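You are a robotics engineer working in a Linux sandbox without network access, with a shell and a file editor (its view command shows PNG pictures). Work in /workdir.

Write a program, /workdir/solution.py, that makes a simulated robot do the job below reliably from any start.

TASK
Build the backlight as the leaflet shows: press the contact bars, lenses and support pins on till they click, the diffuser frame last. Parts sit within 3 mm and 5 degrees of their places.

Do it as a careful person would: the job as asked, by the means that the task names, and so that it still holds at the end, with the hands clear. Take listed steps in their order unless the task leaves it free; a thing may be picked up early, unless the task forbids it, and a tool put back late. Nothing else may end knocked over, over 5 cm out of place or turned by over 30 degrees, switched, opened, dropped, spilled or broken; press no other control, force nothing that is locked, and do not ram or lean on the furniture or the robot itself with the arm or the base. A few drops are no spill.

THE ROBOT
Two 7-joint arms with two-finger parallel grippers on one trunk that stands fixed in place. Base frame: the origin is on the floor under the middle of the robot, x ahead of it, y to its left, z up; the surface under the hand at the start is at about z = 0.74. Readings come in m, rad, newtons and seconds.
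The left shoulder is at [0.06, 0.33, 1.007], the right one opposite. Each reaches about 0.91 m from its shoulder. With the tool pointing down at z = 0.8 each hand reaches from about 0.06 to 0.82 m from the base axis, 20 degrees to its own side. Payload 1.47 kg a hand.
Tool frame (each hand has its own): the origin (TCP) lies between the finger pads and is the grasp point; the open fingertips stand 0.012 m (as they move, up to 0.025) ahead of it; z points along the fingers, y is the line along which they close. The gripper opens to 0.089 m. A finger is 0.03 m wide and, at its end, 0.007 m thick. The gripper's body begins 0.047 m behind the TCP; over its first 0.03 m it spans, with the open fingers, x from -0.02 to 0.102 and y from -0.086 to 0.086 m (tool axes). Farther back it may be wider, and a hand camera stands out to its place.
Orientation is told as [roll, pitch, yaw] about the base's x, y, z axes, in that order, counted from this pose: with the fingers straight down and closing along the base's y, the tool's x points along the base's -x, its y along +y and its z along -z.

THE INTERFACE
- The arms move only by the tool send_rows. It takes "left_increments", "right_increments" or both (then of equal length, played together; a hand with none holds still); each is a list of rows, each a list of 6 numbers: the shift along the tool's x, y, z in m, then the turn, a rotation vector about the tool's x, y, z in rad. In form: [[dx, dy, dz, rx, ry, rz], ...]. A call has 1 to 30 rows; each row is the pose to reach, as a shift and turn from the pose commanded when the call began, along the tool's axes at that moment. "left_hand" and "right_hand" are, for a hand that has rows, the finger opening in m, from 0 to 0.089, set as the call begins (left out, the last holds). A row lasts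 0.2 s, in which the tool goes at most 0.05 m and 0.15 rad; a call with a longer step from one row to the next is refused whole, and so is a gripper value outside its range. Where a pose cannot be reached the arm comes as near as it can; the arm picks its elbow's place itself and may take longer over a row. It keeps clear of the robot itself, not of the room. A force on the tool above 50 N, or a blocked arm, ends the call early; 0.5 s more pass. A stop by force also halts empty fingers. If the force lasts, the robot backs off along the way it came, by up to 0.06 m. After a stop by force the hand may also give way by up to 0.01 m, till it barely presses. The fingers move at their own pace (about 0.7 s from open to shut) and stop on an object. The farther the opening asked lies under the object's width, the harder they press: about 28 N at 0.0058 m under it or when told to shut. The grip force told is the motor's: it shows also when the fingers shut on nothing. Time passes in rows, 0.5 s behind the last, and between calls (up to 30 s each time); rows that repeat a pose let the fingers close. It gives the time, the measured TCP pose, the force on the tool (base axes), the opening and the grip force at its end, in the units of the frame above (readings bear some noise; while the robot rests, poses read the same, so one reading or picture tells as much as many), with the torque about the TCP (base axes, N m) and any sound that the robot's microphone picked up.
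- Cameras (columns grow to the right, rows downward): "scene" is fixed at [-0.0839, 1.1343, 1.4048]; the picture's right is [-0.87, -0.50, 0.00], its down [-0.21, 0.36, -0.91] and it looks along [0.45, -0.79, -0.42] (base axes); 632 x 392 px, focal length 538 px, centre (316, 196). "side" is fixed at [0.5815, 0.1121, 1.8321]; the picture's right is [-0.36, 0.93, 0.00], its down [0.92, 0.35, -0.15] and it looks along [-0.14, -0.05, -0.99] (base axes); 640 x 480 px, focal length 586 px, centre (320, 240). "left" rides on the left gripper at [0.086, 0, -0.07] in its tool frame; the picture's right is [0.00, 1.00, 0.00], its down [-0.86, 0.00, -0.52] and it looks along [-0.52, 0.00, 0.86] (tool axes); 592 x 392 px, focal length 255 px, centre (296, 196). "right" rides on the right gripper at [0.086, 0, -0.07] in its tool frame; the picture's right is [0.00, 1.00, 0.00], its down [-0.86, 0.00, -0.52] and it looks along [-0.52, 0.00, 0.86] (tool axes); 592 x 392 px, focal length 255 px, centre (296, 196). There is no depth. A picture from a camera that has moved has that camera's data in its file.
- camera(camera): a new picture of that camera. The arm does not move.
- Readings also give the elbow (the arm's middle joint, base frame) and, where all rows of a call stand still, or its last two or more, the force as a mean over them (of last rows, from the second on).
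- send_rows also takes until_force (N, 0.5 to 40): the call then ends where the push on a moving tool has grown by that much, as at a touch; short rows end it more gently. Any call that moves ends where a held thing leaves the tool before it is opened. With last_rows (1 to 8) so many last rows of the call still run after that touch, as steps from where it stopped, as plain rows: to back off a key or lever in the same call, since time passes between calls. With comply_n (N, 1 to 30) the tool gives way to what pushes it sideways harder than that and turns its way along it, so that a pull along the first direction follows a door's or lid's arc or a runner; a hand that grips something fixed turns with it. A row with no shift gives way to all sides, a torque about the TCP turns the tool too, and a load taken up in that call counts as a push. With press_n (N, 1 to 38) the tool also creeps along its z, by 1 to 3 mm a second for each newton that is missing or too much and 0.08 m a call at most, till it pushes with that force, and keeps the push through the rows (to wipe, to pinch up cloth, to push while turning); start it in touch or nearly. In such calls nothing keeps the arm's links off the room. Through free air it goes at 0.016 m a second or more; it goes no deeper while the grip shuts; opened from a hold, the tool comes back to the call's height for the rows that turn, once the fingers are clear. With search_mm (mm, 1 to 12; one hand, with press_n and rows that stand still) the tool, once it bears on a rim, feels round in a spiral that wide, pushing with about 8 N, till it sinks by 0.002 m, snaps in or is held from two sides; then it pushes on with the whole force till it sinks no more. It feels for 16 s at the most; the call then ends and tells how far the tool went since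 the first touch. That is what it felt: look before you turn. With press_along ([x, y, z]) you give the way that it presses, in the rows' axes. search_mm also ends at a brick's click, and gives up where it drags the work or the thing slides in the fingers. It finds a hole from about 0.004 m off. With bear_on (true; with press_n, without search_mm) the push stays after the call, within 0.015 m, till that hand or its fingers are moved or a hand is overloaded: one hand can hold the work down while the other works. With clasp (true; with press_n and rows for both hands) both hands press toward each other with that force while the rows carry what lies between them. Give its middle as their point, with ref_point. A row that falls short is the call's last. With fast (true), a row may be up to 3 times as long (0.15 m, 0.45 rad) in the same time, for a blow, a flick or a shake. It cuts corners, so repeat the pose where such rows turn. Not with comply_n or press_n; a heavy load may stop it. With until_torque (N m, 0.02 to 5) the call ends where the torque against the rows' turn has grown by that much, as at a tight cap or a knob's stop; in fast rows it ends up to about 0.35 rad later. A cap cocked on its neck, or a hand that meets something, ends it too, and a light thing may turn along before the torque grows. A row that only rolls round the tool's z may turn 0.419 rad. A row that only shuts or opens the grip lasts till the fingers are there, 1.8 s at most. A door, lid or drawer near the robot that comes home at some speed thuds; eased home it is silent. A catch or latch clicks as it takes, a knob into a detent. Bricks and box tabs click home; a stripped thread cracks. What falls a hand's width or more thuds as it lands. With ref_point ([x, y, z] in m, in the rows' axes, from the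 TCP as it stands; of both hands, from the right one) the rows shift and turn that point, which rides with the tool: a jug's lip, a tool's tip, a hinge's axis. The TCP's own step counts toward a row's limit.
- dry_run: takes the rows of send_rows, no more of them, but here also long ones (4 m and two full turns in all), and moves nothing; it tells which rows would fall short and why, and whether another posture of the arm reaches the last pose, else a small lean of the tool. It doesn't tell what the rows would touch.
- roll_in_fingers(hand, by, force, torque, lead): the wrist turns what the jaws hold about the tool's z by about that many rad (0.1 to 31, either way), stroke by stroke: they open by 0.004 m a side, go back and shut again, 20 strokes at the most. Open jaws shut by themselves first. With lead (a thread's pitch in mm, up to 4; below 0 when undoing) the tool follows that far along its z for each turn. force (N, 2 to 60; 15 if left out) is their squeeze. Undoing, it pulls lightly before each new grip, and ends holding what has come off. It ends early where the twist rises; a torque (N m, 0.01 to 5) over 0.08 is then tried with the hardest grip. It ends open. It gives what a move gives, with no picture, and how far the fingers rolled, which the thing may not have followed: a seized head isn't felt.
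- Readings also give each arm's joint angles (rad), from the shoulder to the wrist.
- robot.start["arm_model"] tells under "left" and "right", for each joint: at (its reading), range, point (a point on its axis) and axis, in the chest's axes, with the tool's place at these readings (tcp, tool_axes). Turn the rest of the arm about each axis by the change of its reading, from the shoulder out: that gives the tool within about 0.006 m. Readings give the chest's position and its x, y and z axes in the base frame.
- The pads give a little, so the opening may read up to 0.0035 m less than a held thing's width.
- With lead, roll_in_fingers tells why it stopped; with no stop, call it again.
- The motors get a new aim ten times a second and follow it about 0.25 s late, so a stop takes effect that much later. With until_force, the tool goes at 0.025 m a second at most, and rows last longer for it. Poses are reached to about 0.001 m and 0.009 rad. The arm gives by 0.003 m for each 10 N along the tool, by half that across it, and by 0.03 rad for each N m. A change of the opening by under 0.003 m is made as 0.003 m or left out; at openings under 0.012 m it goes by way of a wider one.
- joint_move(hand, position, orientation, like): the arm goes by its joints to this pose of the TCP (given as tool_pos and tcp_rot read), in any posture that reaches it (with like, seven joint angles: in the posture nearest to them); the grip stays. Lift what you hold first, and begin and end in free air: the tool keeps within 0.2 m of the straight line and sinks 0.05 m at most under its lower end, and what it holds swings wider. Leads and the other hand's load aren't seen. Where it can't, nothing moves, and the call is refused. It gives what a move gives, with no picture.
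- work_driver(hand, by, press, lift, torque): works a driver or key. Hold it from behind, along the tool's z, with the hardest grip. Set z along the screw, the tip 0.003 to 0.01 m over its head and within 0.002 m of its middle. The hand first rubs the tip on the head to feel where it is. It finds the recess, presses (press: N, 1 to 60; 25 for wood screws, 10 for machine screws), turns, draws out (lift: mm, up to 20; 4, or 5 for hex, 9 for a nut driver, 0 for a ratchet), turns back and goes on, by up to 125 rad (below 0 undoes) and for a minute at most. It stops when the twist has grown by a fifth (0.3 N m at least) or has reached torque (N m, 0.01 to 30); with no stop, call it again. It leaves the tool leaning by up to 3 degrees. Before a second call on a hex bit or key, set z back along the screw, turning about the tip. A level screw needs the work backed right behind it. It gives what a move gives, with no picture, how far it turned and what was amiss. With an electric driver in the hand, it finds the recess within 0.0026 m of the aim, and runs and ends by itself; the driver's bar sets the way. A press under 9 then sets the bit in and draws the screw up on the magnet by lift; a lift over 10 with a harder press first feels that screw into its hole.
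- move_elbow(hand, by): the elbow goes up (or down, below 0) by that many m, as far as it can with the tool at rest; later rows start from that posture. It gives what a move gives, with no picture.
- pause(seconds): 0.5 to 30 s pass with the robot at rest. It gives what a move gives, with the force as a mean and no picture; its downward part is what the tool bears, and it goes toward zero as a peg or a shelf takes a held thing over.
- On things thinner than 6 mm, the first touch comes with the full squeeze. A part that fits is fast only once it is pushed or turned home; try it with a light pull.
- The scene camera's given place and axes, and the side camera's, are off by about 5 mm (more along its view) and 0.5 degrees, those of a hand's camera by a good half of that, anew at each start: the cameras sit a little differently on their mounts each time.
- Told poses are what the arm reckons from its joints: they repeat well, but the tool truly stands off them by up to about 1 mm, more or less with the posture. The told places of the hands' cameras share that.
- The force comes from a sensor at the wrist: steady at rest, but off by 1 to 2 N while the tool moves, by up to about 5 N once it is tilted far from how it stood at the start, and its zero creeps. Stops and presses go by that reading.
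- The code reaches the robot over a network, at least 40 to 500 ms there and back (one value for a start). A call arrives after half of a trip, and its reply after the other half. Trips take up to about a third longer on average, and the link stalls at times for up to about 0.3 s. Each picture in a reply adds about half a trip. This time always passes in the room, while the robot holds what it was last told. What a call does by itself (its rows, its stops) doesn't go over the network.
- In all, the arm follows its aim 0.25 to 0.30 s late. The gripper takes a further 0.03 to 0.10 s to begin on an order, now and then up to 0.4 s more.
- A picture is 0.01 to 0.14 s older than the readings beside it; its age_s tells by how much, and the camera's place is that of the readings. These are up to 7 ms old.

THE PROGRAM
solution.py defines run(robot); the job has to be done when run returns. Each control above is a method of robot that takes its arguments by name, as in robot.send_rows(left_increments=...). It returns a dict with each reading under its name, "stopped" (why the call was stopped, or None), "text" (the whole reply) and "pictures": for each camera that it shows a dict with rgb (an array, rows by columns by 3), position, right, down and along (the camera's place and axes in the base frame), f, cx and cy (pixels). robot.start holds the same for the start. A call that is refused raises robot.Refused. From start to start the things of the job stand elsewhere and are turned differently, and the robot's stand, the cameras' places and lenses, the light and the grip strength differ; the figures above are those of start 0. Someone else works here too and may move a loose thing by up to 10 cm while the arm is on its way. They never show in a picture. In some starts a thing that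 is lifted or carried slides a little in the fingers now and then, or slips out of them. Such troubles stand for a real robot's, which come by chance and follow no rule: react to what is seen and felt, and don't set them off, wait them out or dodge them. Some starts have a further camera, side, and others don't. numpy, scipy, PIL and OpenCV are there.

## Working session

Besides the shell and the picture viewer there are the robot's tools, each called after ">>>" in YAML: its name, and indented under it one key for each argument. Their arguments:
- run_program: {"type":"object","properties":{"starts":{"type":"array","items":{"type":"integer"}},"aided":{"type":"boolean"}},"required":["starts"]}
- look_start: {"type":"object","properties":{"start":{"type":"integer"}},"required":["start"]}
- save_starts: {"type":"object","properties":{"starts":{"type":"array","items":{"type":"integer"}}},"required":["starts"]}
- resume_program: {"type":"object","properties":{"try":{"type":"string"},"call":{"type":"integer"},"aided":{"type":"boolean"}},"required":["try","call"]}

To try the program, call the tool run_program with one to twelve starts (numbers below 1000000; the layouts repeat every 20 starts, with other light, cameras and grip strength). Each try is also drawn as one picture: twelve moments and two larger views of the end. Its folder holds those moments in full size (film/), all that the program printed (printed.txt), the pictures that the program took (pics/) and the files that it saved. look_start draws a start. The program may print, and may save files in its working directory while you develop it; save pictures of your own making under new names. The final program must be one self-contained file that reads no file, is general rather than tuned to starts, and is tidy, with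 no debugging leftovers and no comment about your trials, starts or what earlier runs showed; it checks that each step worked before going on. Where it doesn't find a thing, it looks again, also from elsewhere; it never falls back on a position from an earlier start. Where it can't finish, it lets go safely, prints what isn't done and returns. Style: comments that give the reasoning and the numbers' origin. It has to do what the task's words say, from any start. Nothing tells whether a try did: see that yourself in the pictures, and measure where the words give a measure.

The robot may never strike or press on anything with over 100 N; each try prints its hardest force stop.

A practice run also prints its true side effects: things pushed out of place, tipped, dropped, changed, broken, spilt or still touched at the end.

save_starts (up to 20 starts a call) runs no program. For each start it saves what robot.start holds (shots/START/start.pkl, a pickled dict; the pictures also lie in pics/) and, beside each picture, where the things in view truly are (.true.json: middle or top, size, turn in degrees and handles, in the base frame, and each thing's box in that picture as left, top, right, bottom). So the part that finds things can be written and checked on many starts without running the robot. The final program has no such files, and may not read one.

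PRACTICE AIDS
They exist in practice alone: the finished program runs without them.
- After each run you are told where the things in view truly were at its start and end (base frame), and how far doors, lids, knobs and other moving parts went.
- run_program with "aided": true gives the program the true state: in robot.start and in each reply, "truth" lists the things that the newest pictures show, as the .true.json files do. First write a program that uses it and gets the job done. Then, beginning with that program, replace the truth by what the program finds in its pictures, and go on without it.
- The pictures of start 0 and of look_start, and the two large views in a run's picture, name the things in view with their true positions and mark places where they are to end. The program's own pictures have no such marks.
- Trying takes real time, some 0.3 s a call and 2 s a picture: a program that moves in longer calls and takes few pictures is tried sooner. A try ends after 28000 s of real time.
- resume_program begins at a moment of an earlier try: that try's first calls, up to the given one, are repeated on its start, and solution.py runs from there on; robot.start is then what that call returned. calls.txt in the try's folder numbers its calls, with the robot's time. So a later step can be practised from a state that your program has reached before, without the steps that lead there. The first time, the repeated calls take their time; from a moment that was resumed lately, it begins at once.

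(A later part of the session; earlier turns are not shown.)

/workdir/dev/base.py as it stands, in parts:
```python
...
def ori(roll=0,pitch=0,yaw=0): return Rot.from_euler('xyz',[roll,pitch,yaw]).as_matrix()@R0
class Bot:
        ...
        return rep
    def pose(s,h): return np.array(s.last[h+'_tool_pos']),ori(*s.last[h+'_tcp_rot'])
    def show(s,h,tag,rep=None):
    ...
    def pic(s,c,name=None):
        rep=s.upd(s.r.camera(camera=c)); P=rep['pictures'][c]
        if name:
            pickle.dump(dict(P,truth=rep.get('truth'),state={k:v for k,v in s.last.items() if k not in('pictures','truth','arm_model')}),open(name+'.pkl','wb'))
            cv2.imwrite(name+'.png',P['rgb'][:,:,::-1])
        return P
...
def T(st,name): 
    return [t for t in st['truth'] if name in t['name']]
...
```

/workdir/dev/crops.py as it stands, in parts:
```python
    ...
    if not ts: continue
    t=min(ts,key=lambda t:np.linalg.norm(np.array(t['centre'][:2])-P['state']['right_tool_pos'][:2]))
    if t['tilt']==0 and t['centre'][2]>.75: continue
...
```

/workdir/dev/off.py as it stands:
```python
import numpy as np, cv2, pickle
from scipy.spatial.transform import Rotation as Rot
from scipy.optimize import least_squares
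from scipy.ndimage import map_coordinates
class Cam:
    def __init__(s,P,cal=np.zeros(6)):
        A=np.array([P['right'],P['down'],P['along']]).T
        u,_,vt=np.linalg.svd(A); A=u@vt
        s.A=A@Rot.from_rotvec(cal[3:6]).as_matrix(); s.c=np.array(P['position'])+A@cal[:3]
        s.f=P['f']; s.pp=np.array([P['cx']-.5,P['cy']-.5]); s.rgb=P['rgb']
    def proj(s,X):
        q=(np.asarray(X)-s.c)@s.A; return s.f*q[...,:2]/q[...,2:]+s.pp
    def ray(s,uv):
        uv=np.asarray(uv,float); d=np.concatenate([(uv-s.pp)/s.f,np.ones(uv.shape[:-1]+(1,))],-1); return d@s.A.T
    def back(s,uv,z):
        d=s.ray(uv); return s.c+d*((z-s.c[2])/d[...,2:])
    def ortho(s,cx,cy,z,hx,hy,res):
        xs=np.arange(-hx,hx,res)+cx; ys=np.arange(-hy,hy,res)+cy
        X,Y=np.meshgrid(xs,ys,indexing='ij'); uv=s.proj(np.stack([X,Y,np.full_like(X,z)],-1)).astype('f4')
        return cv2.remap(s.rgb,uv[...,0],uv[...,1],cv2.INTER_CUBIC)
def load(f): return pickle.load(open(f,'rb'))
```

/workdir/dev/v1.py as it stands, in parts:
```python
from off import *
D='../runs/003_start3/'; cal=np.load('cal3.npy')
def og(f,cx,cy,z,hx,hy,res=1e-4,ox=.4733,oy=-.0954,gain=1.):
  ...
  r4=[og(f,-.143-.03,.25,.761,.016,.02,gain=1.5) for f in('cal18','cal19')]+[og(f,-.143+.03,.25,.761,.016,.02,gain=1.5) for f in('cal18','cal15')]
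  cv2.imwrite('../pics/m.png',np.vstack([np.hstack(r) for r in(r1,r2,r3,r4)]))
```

>>> resume_program:
  try: "runs/005_start3"
  call: 72
  aided: true

```text
start 3: the program ran to its end; ended at 458 s after 185 calls; force stops 0; side effects: bl frame is still touched; picture: runs/007_start3/film.png
truly, at the start (base frame, m): led strip middle [0.306, -0.095, 0.761], turned -90.0 degrees; led strip middle [0.354, -0.095, 0.761], turned -90.0 degrees; led lens middle [0.473, -0.295, 0.754], turned -90.0 degrees; led lens middle [0.473, -0.35, 0.754], turned -90.0 degrees; led lens middle [0.563, -0.351, 0.754], turned 89.0 degrees; led lens middle [0.317, -0.316, 0.754], turned 131.0 degrees; led lens middle [0.563, -0.469, 0.754], turned -27.0 degrees; led lens middle [0.528, -0.405, 0.754], turned -90.0 degrees; support pin middle [0.403, -0.31, 0.759], turned -90.0 degrees; contact bar middle [0.33, 0.225, 0.755], turned -90.0 degrees; support pin middle [0.434, -0.338, 0.757], turned 39.0 degrees; contact bar middle [0.33, 0.155, 0.755], turned -90.0 degrees; diffuser frame middle [0.483, 0.193, 0.761], turned -90.0 degrees; backlight pan middle [0.473, -0.095, 0.764], turned -90.0 degrees; backlight work board middle [0.428, -0.075, 0.766], turned -90.0 degrees; backlight leaflet middle [0.737, -0.059, 0.873], turned -84.0 degrees
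truly, at the end (base frame, m): led strip middle [0.487, -0.095, 0.779], turned -90.0 degrees; led strip middle [0.552, -0.094, 0.768], turned -90.0 degrees; led lens middle [0.552, -0.046, 0.772], turned -90.0 degrees; led lens middle [0.553, -0.094, 0.772], turned -90.0 degrees; led lens middle [0.359, -0.318, 0.754], turned 132.0 degrees; led lens middle [0.571, -0.405, 0.754], turned -90.0 degrees; support pin middle [0.52, -0.071, 0.78], turned -100.0 degrees; contact bar middle [0.519, -0.012, 0.779], turned -90.0 degrees; contact bar middle [0.521, -0.178, 0.779], turned -90.0 degrees; diffuser frame middle [0.524, -0.097, 0.797], turned -90.0 degrees; backlight pan middle [0.519, -0.095, 0.776], turned -90.0 degrees; backlight work board middle [0.471, -0.076, 0.766], turned -90.0 degrees; backlight leaflet middle [0.743, -0.06, 0.873], turned -85.0 degrees
1.8, 8.1] M [-0.12, -0.09, 0.0] w 0.0139 27.6 
along 14 337.0 [472.4, -72.2, 786.4] [0.024, 0.012, -1.566] F [-3.3, -2.2, 15.5] M [-0.13, -0.05, 0.0] w 0.0139 27.7 
along 18 339.1 [472.4, -72.0, 786.0] [0.024, 0.012, -1.566] F [-5.2, -3.2, 19.8] M [-0.13, -0.04, 0.01] w 0.0139 27.9 
along 22 341.1 [472.4, -72.0, 784.5] [0.025, 0.016, -1.567] F [-4.9, -3.7, 23.2] M [-0.05, 0.03, 0.01] w 0.0139 28.2 
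along 26 343.1 [472.4, -72.0, 784.4] [0.026, 0.017, -1.567] F [-4.8, -3.0, 26.5] M [-0.03, 0.1, 0.01] w 0.0136 28.1 
along 30 345.2 [472.5, -71.9, 784.4] [0.026, 0.019, -1.568] F [-7.4, -4.3, 32.9] M [-0.07, 0.18, 0.02] w 0.0139 28.4 
SHORT 346.8 [468.9, -71.3, 779.1] [0.024, 0.016, -1.56] F [-6.7, -0.6, 19.1] M [-0.03, 0.07, 0.0] w 0.0255 15.1 
    [('support pin', [0.472, -0.072, 0.769], [0.76, 0.778], -100.0, 0)]
fr down 361.0 [413.8, 192.4, 787.2] [0.002, 0.002, 1.564] F [-0.5, -0.4, 0.3] M [0.06, -0.07, 0.0] w 0.0241 0.1 
fr grip 362.8 [413.6, 192.4, 787.3] [0.002, 0.002, 1.562] F [-0.9, -0.3, 0.1] M [0.26, -0.19, 0.03] w 0.0081 27.9 
(-3, 0) [-4.6 -0.8 22.1] [-0.9, -0.3, 3.1] [-0.07, -0.08, -0.08]
(-2, 0) [-4.  -0.5 22.1] [-0.5, -0.8, 0.7] [0.18, -0.15, 0.01]
(-1, 0) [-3.1 -0.5 22.1] [-0.6, -0.6, 0.9] [0.26, -0.2, -0.03]
(0, 0) [-1.6 -0.5 21.1] [-0.2, -0.9, 0.3] [0.13, 0.01, 0.0]
(1, 0) [-0.9 -0.7 21.2] [-0.4, -0.5, 0.4] [0.1, -0.04, 0.01]
(2, 0) [-0.6 -0.7 21.6] [-1.5, -0.1, -0.5] [0.07, -0.05, 0.03]
(3, 0) [ 0.3 -0.6 27.8] [-0.3, -0.7, -0.3] [-0.1, 0.05, 0.0]
(0, -3) [-2.2 -3.4 28.2] [-0.4, -0.4, -1.4] [0.06, 0.05, 0.0]
(0, -2) [-1.8 -2.4 26.2] [-0.5, -0.4, -0.6] [0.2, -0.1, 0.0]
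(0, -1) [-1.9 -1.  21.5] [0.1, 0.1, -1.1] [0.04, -0.05, 0.03]
(0, 1) [-1.5  0.2 21.2] [-0.3, -0.6, 0.4] [-0.03, -0.09, 0.04]
(0, 2) [-1.7  1.  21.2] [-0.4, -0.2, -0.1] [0.0, -0.21, 0.06]
(0, 3) [-2.   2.9 26.4] [-0.4, 0.2, 0.0] [-0.09, -0.08, 0.05]
(0, 0) [-2.1 -0.5 27.9] [-0.1, -0.6, 0.2] [0.12, -0.02, 0.01]
press 8 448.4 [401.4, -96.3, 812.2] [-0.004, -0.011, 1.569] F [-0.2, -1.9, 3.5] M [0.56, -0.04, 0.04] w 0.0081 27.9 
press 14 450.4 [401.7, -96.3, 811.0] [-0.003, -0.007, 1.57] F [-3.2, 1.4, 11.2] M [0.55, 0.0, 0.08] w 0.0081 27.9 
press 20 452.4 [402.1, -96.7, 810.8] [-0.005, -0.002, 1.571] F [-5.1, 4.0, 18.0] M [0.52, 0.04, 0.09] w 0.0081 27.4 
SHORT 454.5 [403.6, -96.7, 807.0] [-0.009, 0.002, 1.563] F [0.8, -0.7, 7.4] M [0.13, -0.15, -0.02] w 0.0203 0.3 
SHORT 457.6 [462.4, -97.9, 832.1] [0.016, 0.002, 1.562] F [-11.8, -2.6, 0.9] M [0.05, 0.2, 0.19] w 0.0223 6.0 
    []
```

```bash
cd /workdir; cat runs/007*/printed.txt | sed 's/stopped in row \([0-9]*\) .*got/STOP \1/'
```

```text
0.6489667049613183
l0 down 135.9 [474.0, -295.0, 776.5] [-0.002, 0.005, -1.569] F [-0.3, 0.5, 0.4] M [-0.08, -0.04, 0.0] w 0.0299 0.1 
l0 grip 137.5 [473.9, -295.2, 776.9] [0.002, 0.0, -1.569] F [0.7, 0.4, 2.8] M [-0.04, -0.11, 0.0] w 0.018 27.6 
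(-3, 0) [-2.4  0.1 13.9] [-0.6, 0.2, 0.7] [-0.01, -0.07, 0.0]
(-2, 0) [-1.8  0.4 13.8] [-0.3, -0.1, 0.3] [0.01, -0.05, 0.0]
(-1, 0) [-0.5  0.2 12.9] [-0.4, -0.1, 0.4] [0.0, -0.06, -0.01]
(0, 0) [ 0.8  0.4 12.8] [-0.2, -0.1, 0.6] [0.02, -0.04, -0.01]
(1, 0) [ 1.   0.6 12.8] [-0.9, -0.1, 1.5] [0.01, -0.08, 0.0]
(2, 0) [ 2.7  0.4 14. ] [-0.4, -0.1, 0.5] [0.0, -0.06, 0.0]
(3, 0) [ 3.3  0.  13.8] [-0.6, 0.0, 0.7] [-0.02, -0.05, 0.0]
(0, -3) [ 0.4 -2.6 14. ] [-0.6, 0.0, 0.4] [0.0, -0.07, 0.0]
(0, -2) [ 0.2 -1.3 12.8] [-0.6, 0.7, 0.8] [0.04, -0.08, 0.0]
(0, -1) [ 0.2 -0.7 12.9] [-0.4, -0.1, 0.7] [0.02, -0.08, -0.01]
(0, 1) [ 0.2  0.9 12.9] [-0.6, -0.3, 0.4] [0.02, -0.1, 0.0]
(0, 2) [ 0.   1.5 12.8] [-0.5, -0.5, 0.3] [-0.01, -0.07, -0.01]
(0, 3) [ 0.6  2.2 13. ] [-0.5, -1.0, 0.2] [0.01, -0.08, -0.01]
touch 202.9 [509.0, -44.4, 790.9] [0.0, 0.0, -1.569] F [-0.4, 0.1, 0.5] M [-0.01, -0.07, 0.0] w 0.018 27.8 
search 207.6 [506.6, -45.2, 788.8] [0.0, 0.0, -1.573] F [0.1, -0.3, 0.9] M [0.01, -0.1, -0.02] w 0.018 28.0 the right tool went since the first touch: [-0.0034, -0.0012, -0.0022] | heard: snap | stopped in row 5 (right hand): it sank and bears again, or is held from two sides; the commanded pose is now the measured one
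comply 211.4 [507.3, -45.3, 788.4] [0.0, 0.007, -1.576] F [-1.8, -1.0, 30.7] M [-0.07, -0.02, 0.01] w 0.018 27.4 
SHORT 213.1 [503.5, -48.1, 778.9] [-0.007, -0.005, -1.569] F [-0.6, -0.3, 8.0] M [0.17, -0.18, -0.02] w 0.0264 0.0 
SHORT 215.8 [503.2, -48.0, 833.3] [-0.017, -0.01, -1.569] F [-0.5, 0.0, -0.1] M [0.01, -0.08, 0.0] w 0.0255 0.0 
    [('led lens', [0.505, -0.047, 0.766], [0.762, 0.771], -90.0, 0)]
l1 down 221.7 [473.4, -349.9, 776.5] [0.0, -0.002, -1.575] F [-0.4, -0.1, 0.1] M [0.01, -0.07, 0.01] w 0.0296 0.1 
l1 grip 223.5 [473.3, -350.0, 776.7] [0.0, -0.002, -1.575] F [-0.5, 0.0, 0.6] M [0.01, -0.09, 0.0] w 0.018 27.7 
touch 230.5 [506.9, -95.1, 789.6] [0.0, -0.002, -1.575] F [-0.7, 0.1, 0.4] M [0.0, -0.07, 0.0] w 0.018 27.7 
along 8 232.5 [507.0, -94.9, 789.4] [0.002, 0.002, -1.575] F [-2.6, 0.0, 7.9] M [-0.02, -0.01, 0.0] w 0.018 27.8 
along 14 234.5 [507.0, -95.0, 789.1] [0.003, 0.003, -1.574] F [-4.2, -1.3, 15.2] M [-0.04, 0.03, 0.0] w 0.018 27.6 
along 18 236.6 [506.7, -94.9, 788.2] [0.001, 0.003, -1.574] F [-6.2, -2.0, 19.8] M [-0.12, 0.1, -0.01] w 0.018 28.2 heard: snap
SHORT 238.3 [503.5, -96.3, 779.2] [-0.001, 0.0, -1.574] F [-0.7, -0.3, 0.6] M [0.02, -0.09, 0.0] w 0.0264 0.2 
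    [('led strip', [0.506, -0.095, 0.762], [0.76, 0.764], -90.0, 0), ('led lens', [0.506, -0.095, 0.766], [0.762, 0.771], -90.0, 0)]
p0 down 246.9 [405.1, -309.9, 777.2] [-0.001, 0.0, -1.567] F [-0.6, 0.0, 0.2] M [0.01, -0.1, -0.01] w 0.0235 0.1 
p0 grip 249.2 [405.6, -309.8, 777.0] [-0.002, 0.0, -1.569] F [-1.5, -0.4, 3.1] M [-0.01, -0.12, 0.0] w 0.0139 28.1 
(-3, 0) [-1.1  0.  11.4] [0.4, -0.2, 1.0] [0.01, -0.12, 0.0]
(-2, 0) [-0.9  0.2 11.4] [-0.6, -0.2, 0.6] [0.02, -0.09, 0.0]
(-1, 0) [-0.2  0.1 11.6] [-0.8, -0.1, 0.5] [0.01, -0.1, -0.01]
(0, 0) [ 0.5  0.2 13.7] [-0.4, -0.4, 0.2] [0.06, -0.07, -0.01]
(1, 0) [ 1.4  0.4 14.2] [-0.5, -0.1, 0.3] [0.02, -0.08, 0.0]
(2, 0) [ 3.4  0.6 15.3] [-0.3, 0.0, 0.2] [-0.01, -0.06, 0.0]
(3, 0) [ 3.7 -0.2 15.1] [-0.3, 0.1, 0.5] [-0.01, -0.05, 0.0]
(0, -3) [ 1.1 -2.3 15.1] [-0.7, 0.1, 0.4] [0.0, -0.1, -0.01]
(0, -2) [ 1.1 -1.6 15.3] [-0.8, -0.3, 0.6] [0.04, -0.11, 0.0]
(0, -1) [ 0.7 -0.4 11.7] [-1.0, 0.5, 0.6] [0.02, -0.08, -0.01]
(0, 1) [ 0.9  0.7 11.4] [-0.3, -0.3, 0.7] [0.0, -0.06, -0.01]
(0, 2) [ 1.1  1.5 13.6] [-0.6, 0.2, 0.3] [-0.02, -0.09, -0.01]
(0, 3) [ 0.6  3.7 15. ] [-0.7, 0.0, 0.4] [0.01, -0.12, 0.0]
touch 320.4 [476.6, -72.7, 792.2] [-0.002, 0.0, -1.567] F [-0.8, -0.2, 0.4] M [0.04, -0.12, 0.0] w 0.0139 28.0 
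search 332.7 [472.5, -72.0, 786.8] [0.023, 0.007, -1.566] F [0.3, -0.2, 0.9] M [-0.05, -0.18, 0.0] w 0.0139 28.3 the right tool went since the first touch: [-0.0049, 0.0004, -0.0053] | heard: snap | stopped in row 5 (right hand): it sank and bears again, or is held from two sides; the commanded pose is now the measured one
along 8 334.8 [472.4, -72.1, 786.6] [0.023, 0.009, -1.566] F [-1.7, -1.8, 8.1] M [-0.12, -0.09, 0.0] w 0.0139 27.6 
along 14 337.0 [472.4, -72.2, 786.4] [0.024, 0.012, -1.566] F [-3.3, -2.2, 15.5] M [-0.13, -0.05, 0.0] w 0.0139 27.7 
along 18 339.1 [472.4, -72.0, 786.0] [0.024, 0.012, -1.566] F [-5.2, -3.2, 19.8] M [-0.13, -0.04, 0.01] w 0.0139 27.9 
along 22 341.1 [472.4, -72.0, 784.5] [0.025, 0.016, -1.567] F [-4.9, -3.7, 23.2] M [-0.05, 0.03, 0.01] w 0.0139 28.2 
along 26 343.1 [472.4, -72.0, 784.4] [0.026, 0.017, -1.567] F [-4.8, -3.0, 26.5] M [-0.03, 0.1, 0.01] w 0.0136 28.1 
along 30 345.2 [472.5, -71.9, 784.4] [0.026, 0.019, -1.568] F [-7.4, -4.3, 32.9] M [-0.07, 0.18, 0.02] w 0.0139 28.4 
SHORT 346.8 [468.9, -71.3, 779.1] [0.024, 0.016, -1.56] F [-6.7, -0.6, 19.1] M [-0.03, 0.07, 0.0] w 0.0255 15.1 
    [('support pin', [0.472, -0.072, 0.769], [0.76, 0.778], -100.0, 0)]
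fr down 361.0 [413.8, 192.4, 787.2] [0.002, 0.002, 1.564] F [-0.5, -0.4, 0.3] M [0.06, -0.07, 0.0] w 0.0241 0.1 
fr grip 362.8 [413.6, 192.4, 787.3] [0.002, 0.002, 1.562] F [-0.9, -0.3, 0.1] M [0.26, -0.19, 0.03] w 0.0081 27.9 
(-3, 0) [-4.6 -0.8 22.1] [-0.9, -0.3, 3.1] [-0.07, -0.08, -0.08]
(-2, 0) [-4.  -0.5 22.1] [-0.5, -0.8, 0.7] [0.18, -0.15, 0.01]
(-1, 0) [-3.1 -0.5 22.1] [-0.6, -0.6, 0.9] [0.26, -0.2, -0.03]
(0, 0) [-1.6 -0.5 21.1] [-0.2, -0.9, 0.3] [0.13, 0.01, 0.0]
(1, 0) [-0.9 -0.7 21.2] [-0.4, -0.5, 0.4] [0.1, -0.04, 0.01]
(2, 0) [-0.6 -0.7 21.6] [-1.5, -0.1, -0.5] [0.07, -0.05, 0.03]
(3, 0) [ 0.3 -0.6 27.8] [-0.3, -0.7, -0.3] [-0.1, 0.05, 0.0]
(0, -3) [-2.2 -3.4 28.2] [-0.4, -0.4, -1.4] [0.06, 0.05, 0.0]
(0, -2) [-1.8 -2.4 26.2] [-0.5, -0.4, -0.6] [0.2, -0.1, 0.0]
(0, -1) [-1.9 -1.  21.5] [0.1, 0.1, -1.1] [0.04, -0.05, 0.03]
(0, 1) [-1.5  0.2 21.2] [-0.3, -0.6, 0.4] [-0.03, -0.09, 0.04]
(0, 2) [-1.7  1.  21.2] [-0.4, -0.2, -0.1] [0.0, -0.21, 0.06]
(0, 3) [-2.   2.9 26.4] [-0.4, 0.2, 0.0] [-0.09, -0.08, 0.05]
(0, 0) [-2.1 -0.5 27.9] [-0.1, -0.6, 0.2] [0.12, -0.02, 0.01]
press 8 448.4 [401.4, -96.3, 812.2] [-0.004, -0.011, 1.569] F [-0.2, -1.9, 3.5] M [0.56, -0.04, 0.04] w 0.0081 27.9 
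press 14 450.4 [401.7, -96.3, 811.0] [-0.003, -0.007, 1.57] F [-3.2, 1.4, 11.2] M [0.55, 0.0, 0.08] w 0.0081 27.9 
press 20 452.4 [402.1, -96.7, 810.8] [-0.005, -0.002, 1.571] F [-5.1, 4.0, 18.0] M [0.52, 0.04, 0.09] w 0.0081 27.4 
SHORT 454.5 [403.6, -96.7, 807.0] [-0.009, 0.002, 1.563] F [0.8, -0.7, 7.4] M [0.13, -0.15, -0.02] w 0.0203 0.3 
SHORT 457.6 [462.4, -97.9, 832.1] [0.016, 0.002, 1.562] F [-11.8, -2.6, 0.9] M [0.05, 0.2, 0.19] w 0.0223 6.0 
    []
```

```bash
cd /workdir
cd dev; cat > mount.py <<'E'
from off import *
from base import ori
for s in range(10):
    st=load(f'../shots/{s}/start.pkl'); out=f'{s} '
    for h in('left','right'):
        P=st['pictures'][h]; R=ori(*st[h+'_tcp_rot']); d=R.T@(P['position']-np.array(st[h+'_tool_pos']))
        g=cv2.GaussianBlur(P['rgb'].astype('f4').max(2),(0,0),.7)
        col=g[225:260,176:184].mean(1); v=225.5+np.argmin(np.diff(np.log(col+5)))
        row=g[262:280,170:215]; 
        ul=170.5+np.argmax(np.diff(np.log(g[272:278,170:215].mean(0)+5))); ur=380.5+np.argmin(np.diff(np.log(g[272:278,380:420].mean(0)+5)))
        out+=f"{np.round(d*1000,1)} {np.round(R.T@P['along'],4)} v{v} u{ul},{ur} | "
    print(out)
ims=[]
for s in range(8):
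    st=load(f'../shots/{s}/start.pkl'); ims.append(np.vstack([cv2.resize((np.clip(st['pictures'][h]['rgb'][232:272,165:205,::-1]/200.,0,1)**.6*255).astype('uint8'),None,fx=5,fy=5,interpolation=0) for h in('left','right')]))
C=Cam(load('../runs/003_start3/fing18.pkl'),np.load('cal3.npy')); P=load('../runs/003_start3/fing18.pkl'); R=ori(*P['state']['right_tcp_rot']); p=np.array(P['state']['right_tool_pos'])
zs=np.arange(.03,-.05,-1e-4); ys=np.arange(-.08,.08,1e-4); Z,Y=np.meshgrid(zs,ys,indexing='ij')
uv=C.proj(np.stack([0*Z+.015,Y,Z],-1)@R.T+p).astype('f4'); im=cv2.remap(P['rgb'][:,:,::-1].copy(),uv[...,0],uv[...,1],cv2.INTER_CUBIC); im=((im/255.)**.45*255).astype('uint8')
for z in range(-50,31,10): cv2.line(im,(0,(30-z)*10),(1600,(30-z)*10),(0,255,255)); cv2.putText(im,str(z),(5,(30-z)*10+14),0,.5,(0,0,255))
for y in range(-80,80,10): cv2.line(im,(800+y*10,0),(800+y*10,800),(0,255,255)); cv2.putText(im,str(y),(800+y*10,14),0,.5,(0,0,255))
cv2.imwrite('../pics/m.png',np.vstack([np.hstack(ims),im[:720]]))
E
python3 mount.py
```

```text
0 [ 86.8   1.6 -70.2] [-0.5163 -0.002   0.8563] v235.5 u197.5,395.5 | [ 86.6   0.1 -70.7] [-5.165e-01 -4.000e-04  8.563e-01] v235.5 u206.5,393.5 | 
1 [ 86.3   1.1 -70. ] [-0.5181 -0.001   0.8553] v239.5 u200.5,395.5 | [ 86.5  -0.  -70.7] [-0.5172 -0.0021  0.8558] v240.5 u196.5,380.5 | 
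2 [ 85.6   1.3 -70. ] [-5.179e-01  8.000e-04  8.554e-01] v235.5 u202.5,385.5 | [ 86.2  -0.2 -70.8] [-0.5182  0.0014  0.8553] v244.5 u196.5,400.5 | 
3 [ 87.    1.  -69.8] [-0.5173 -0.      0.8558] v250.5 u189.5,395.5 | [ 86.3   0.  -70.2] [-5.180e-01  4.000e-04  8.554e-01] v241.5 u197.5,394.5 | 
4 [ 85.4  -0.8 -69.9] [-5.172e-01  1.000e-04  8.560e-01] v248.5 u192.5,398.5 | [ 85.9   0.2 -70.9] [-0.5167 -0.      0.8561] v247.5 u193.5,401.5 | 
5 [ 85.    1.3 -70.2] [-5.160e-01  3.000e-04  8.566e-01] v243.5 u192.5,390.5 | [ 86.5   0.2 -70.8] [-5.164e-01  4.000e-04  8.564e-01] v250.5 u194.5,396.5 | 
6 [ 86.4   1.6 -70.1] [-0.5173 -0.      0.8558] v235.5 u205.5,392.5 | [ 86.5   0.3 -70.9] [-5.171e-01  3.000e-04  8.559e-01] v244.5 u205.5,392.5 | 
7 [ 85.5  -0.1 -69.8] [-0.5169  0.      0.8561] v240.5 u200.5,416.5 | [ 86.2   0.3 -70.6] [-5.173e-01 -3.000e-04  8.559e-01] v249.5 u192.5,397.5 | 
8 [ 85.3   1.3 -70.1] [-0.5177 -0.0017  0.8556] v241.5 u197.5,395.5 | [ 86.3   0.1 -71. ] [-5.175e-01 -7.000e-04  8.557e-01] v241.5 u194.5,407.5 | 
9 [ 86.8  -1.1 -70.1] [-0.5165 -0.0014  0.8563] v234.5 u206.5,392.5 | [ 86.2   0.1 -70.7] [-0.5168 -0.0015  0.8562] v251.5 u185.5,399.5 | 
```

View /workdir/pics/m.png

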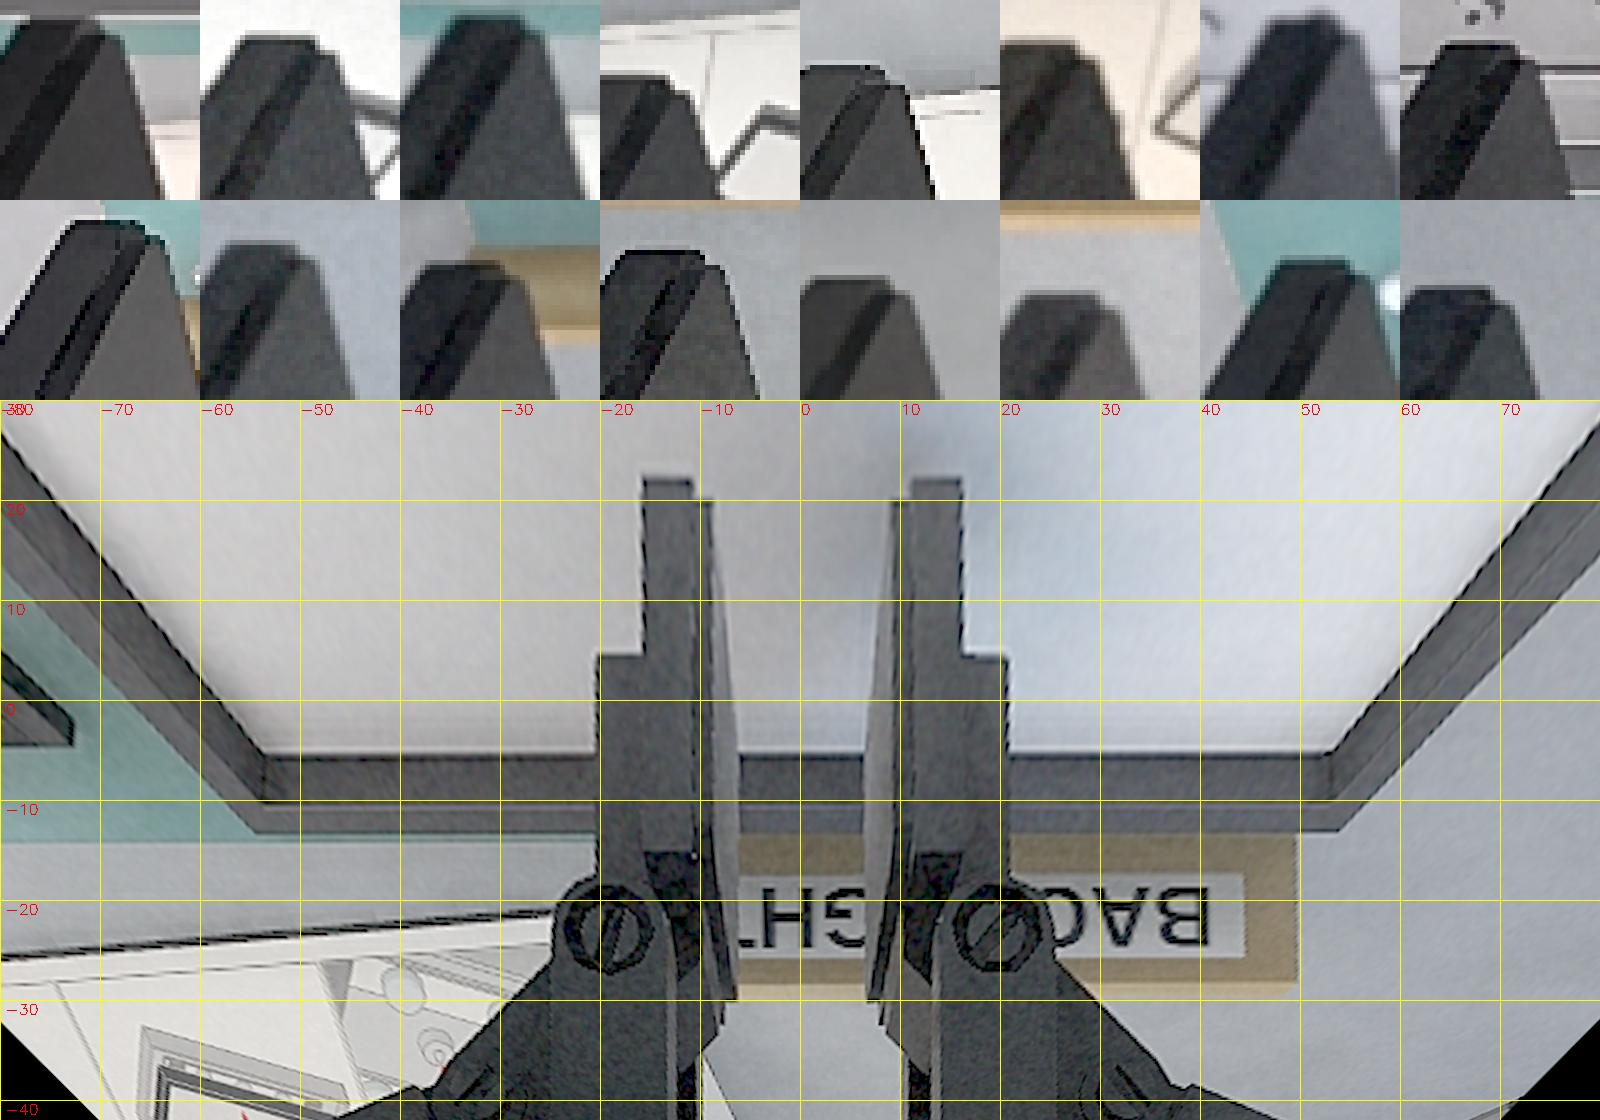

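```bash
cd /workdir; ls; cat dev/base.py; cat dev/off.py
```

```text
dev
lst.py
pics
runs
shots
solution.py
start0
import numpy as np, cv2, pickle, time
from scipy.spatial.transform import Rotation as Rot
R0=np.diag([-1.,1.,-1.])
def ori(roll=0,pitch=0,yaw=0): return Rot.from_euler('xyz',[roll,pitch,yaw]).as_matrix()@R0
class Bot:
    def __init__(s,robot):
        s.r=robot; s.last=dict(robot.start); s.cmd={h:s.pose(h) for h in('left','right')}
    def upd(s,rep):
        for k,v in rep.items(): s.last[k]=v
        return rep
    def pose(s,h): return np.array(s.last[h+'_tool_pos']),ori(*s.last[h+'_tcp_rot'])
    def show(s,h,tag,rep=None):
        l=s.last; x=''
        if rep: x=' | '.join(t for t in rep['text'].split('\n') if not t.startswith(('t:','left_','right_','chest','left joints','right joints')))
        print(tag,l['t'],np.round(np.array(l[h+'_tool_pos'])*1000,1).tolist(),l[h+'_tcp_rot'],'F',l[h+'_force'],'M',l[h+'_moment'],'w',l[h+'_grip_width'],l[h+'_grip_force'],x)
    def move(s,h,p,R=None,step=0.04,rstep=0.13,grip=None,**kw):
        p0,Rc=s.cmd[h]; p=np.array(p,float)
        if R is None: R=Rc
        d=Rc.T@(p-p0); w=Rot.from_matrix(Rc.T@R).as_rotvec()
        n=int(max(1,np.ceil(np.linalg.norm(d)/step),np.ceil(np.linalg.norm(w)/rstep)))
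        if n>30:
            rep=s.move(h,p0+Rc@d/2,Rc@Rot.from_rotvec(w/2).as_matrix(),step,rstep,grip,**kw)
            if rep['stopped']: return rep
            return s.move(h,p,R,step,rstep,grip,**kw)
        rows=[list(map(float,np.r_[d,w]*(i+1)/n)) for i in range(n)]
        a={h+'_increments':rows}
        if grip is not None: a[h+'_hand']=grip
        rep=s.upd(s.r.send_rows(**a,**kw))
        pm,Rm=s.pose(h)
        if rep['stopped']:
            u=(p-p0)/max(1e-9,np.linalg.norm(p-p0)); s.cmd[h]=(p0+u*(u@(pm-p0)),R)
        elif np.linalg.norm(pm-p)>.004: s.show(h,'SHORT',rep); s.cmd[h]=(pm,Rm)
        else: s.cmd[h]=(p,R)
        return rep
    def rel(s,h,d,**kw): return s.move(h,s.cmd[h][0]+d,**kw)
    def still(s,h,n=1,**kw):
        rep=s.upd(s.r.send_rows(**{h+'_increments':[[0.]*6]*n},**kw)); s.cmd[h]=(s.pose(h)[0],s.cmd[h][1]); return rep
    def grip(s,h,w,n=1):
        return s.upd(s.r.send_rows(**{h+'_increments':[[0.]*6]*n,h+'_hand':w}))
    def pic(s,c,name=None):
        rep=s.upd(s.r.camera(camera=c)); P=rep['pictures'][c]
        if name:
            pickle.dump(dict(P,truth=rep.get('truth'),state={k:v for k,v in s.last.items() if k not in('pictures','truth','arm_model')}),open(name+'.pkl','wb'))
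            cv2.imwrite(name+'.png',P['rgb'][:,:,::-1])
        return P
    def cam_at(s,h,target,dist,R,**kw):
        a=R@np.array([-0.517,0,0.856]); c=np.array(target)-dist*a
        return s.move(h,c-R@np.array([.086,0,-.07]),R,**kw)
def T(st,name): 
    return [t for t in st['truth'] if name in t['name']]
def stretch(h,p,R):
    S=np.array([.06,.33 if h=='left' else -.33,1.007]); z=R[:,2]; v=np.array(p)-.2468*z-S
    a=v@z; return np.hypot(a,np.linalg.norm(v-a*z)-.076)
def pull(h,p,R,lim=.632):
    p=np.array(p,float); S=np.array([.06,.33 if h=='left' else -.33])
    while stretch(h,p,R)>lim: p[:2]+=.002*(S-p[:2])/np.linalg.norm(S-p[:2])
    return p
def campose(target,dist,R):
    a=R@np.array([-0.517,0,0.856]); return np.array(target)-dist*a-R@np.array([.086,0,-.07])
import numpy as np, cv2, pickle
from scipy.spatial.transform import Rotation as Rot
from scipy.optimize import least_squares
from scipy.ndimage import map_coordinates
class Cam:
    def __init__(s,P,cal=np.zeros(6)):
        A=np.array([P['right'],P['down'],P['along']]).T
        u,_,vt=np.linalg.svd(A); A=u@vt
        s.A=A@Rot.from_rotvec(cal[3:6]).as_matrix(); s.c=np.array(P['position'])+A@cal[:3]
        s.f=P['f']; s.pp=np.array([P['cx']-.5,P['cy']-.5]); s.rgb=P['rgb']
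    def proj(s,X):
        q=(np.asarray(X)-s.c)@s.A; return s.f*q[...,:2]/q[...,2:]+s.pp
    def ray(s,uv):
        uv=np.asarray(uv,float); d=np.concatenate([(uv-s.pp)/s.f,np.ones(uv.shape[:-1]+(1,))],-1); return d@s.A.T
    def back(s,uv,z):
        d=s.ray(uv); return s.c+d*((z-s.c[2])/d[...,2:])
    def ortho(s,cx,cy,z,hx,hy,res):
        xs=np.arange(-hx,hx,res)+cx; ys=np.arange(-hy,hy,res)+cy
        X,Y=np.meshgrid(xs,ys,indexing='ij'); uv=s.proj(np.stack([X,Y,np.full_like(X,z)],-1)).astype('f4')
        return cv2.remap(s.rgb,uv[...,0],uv[...,1],cv2.INTER_CUBIC)
def load(f): return pickle.load(open(f,'rb'))
```

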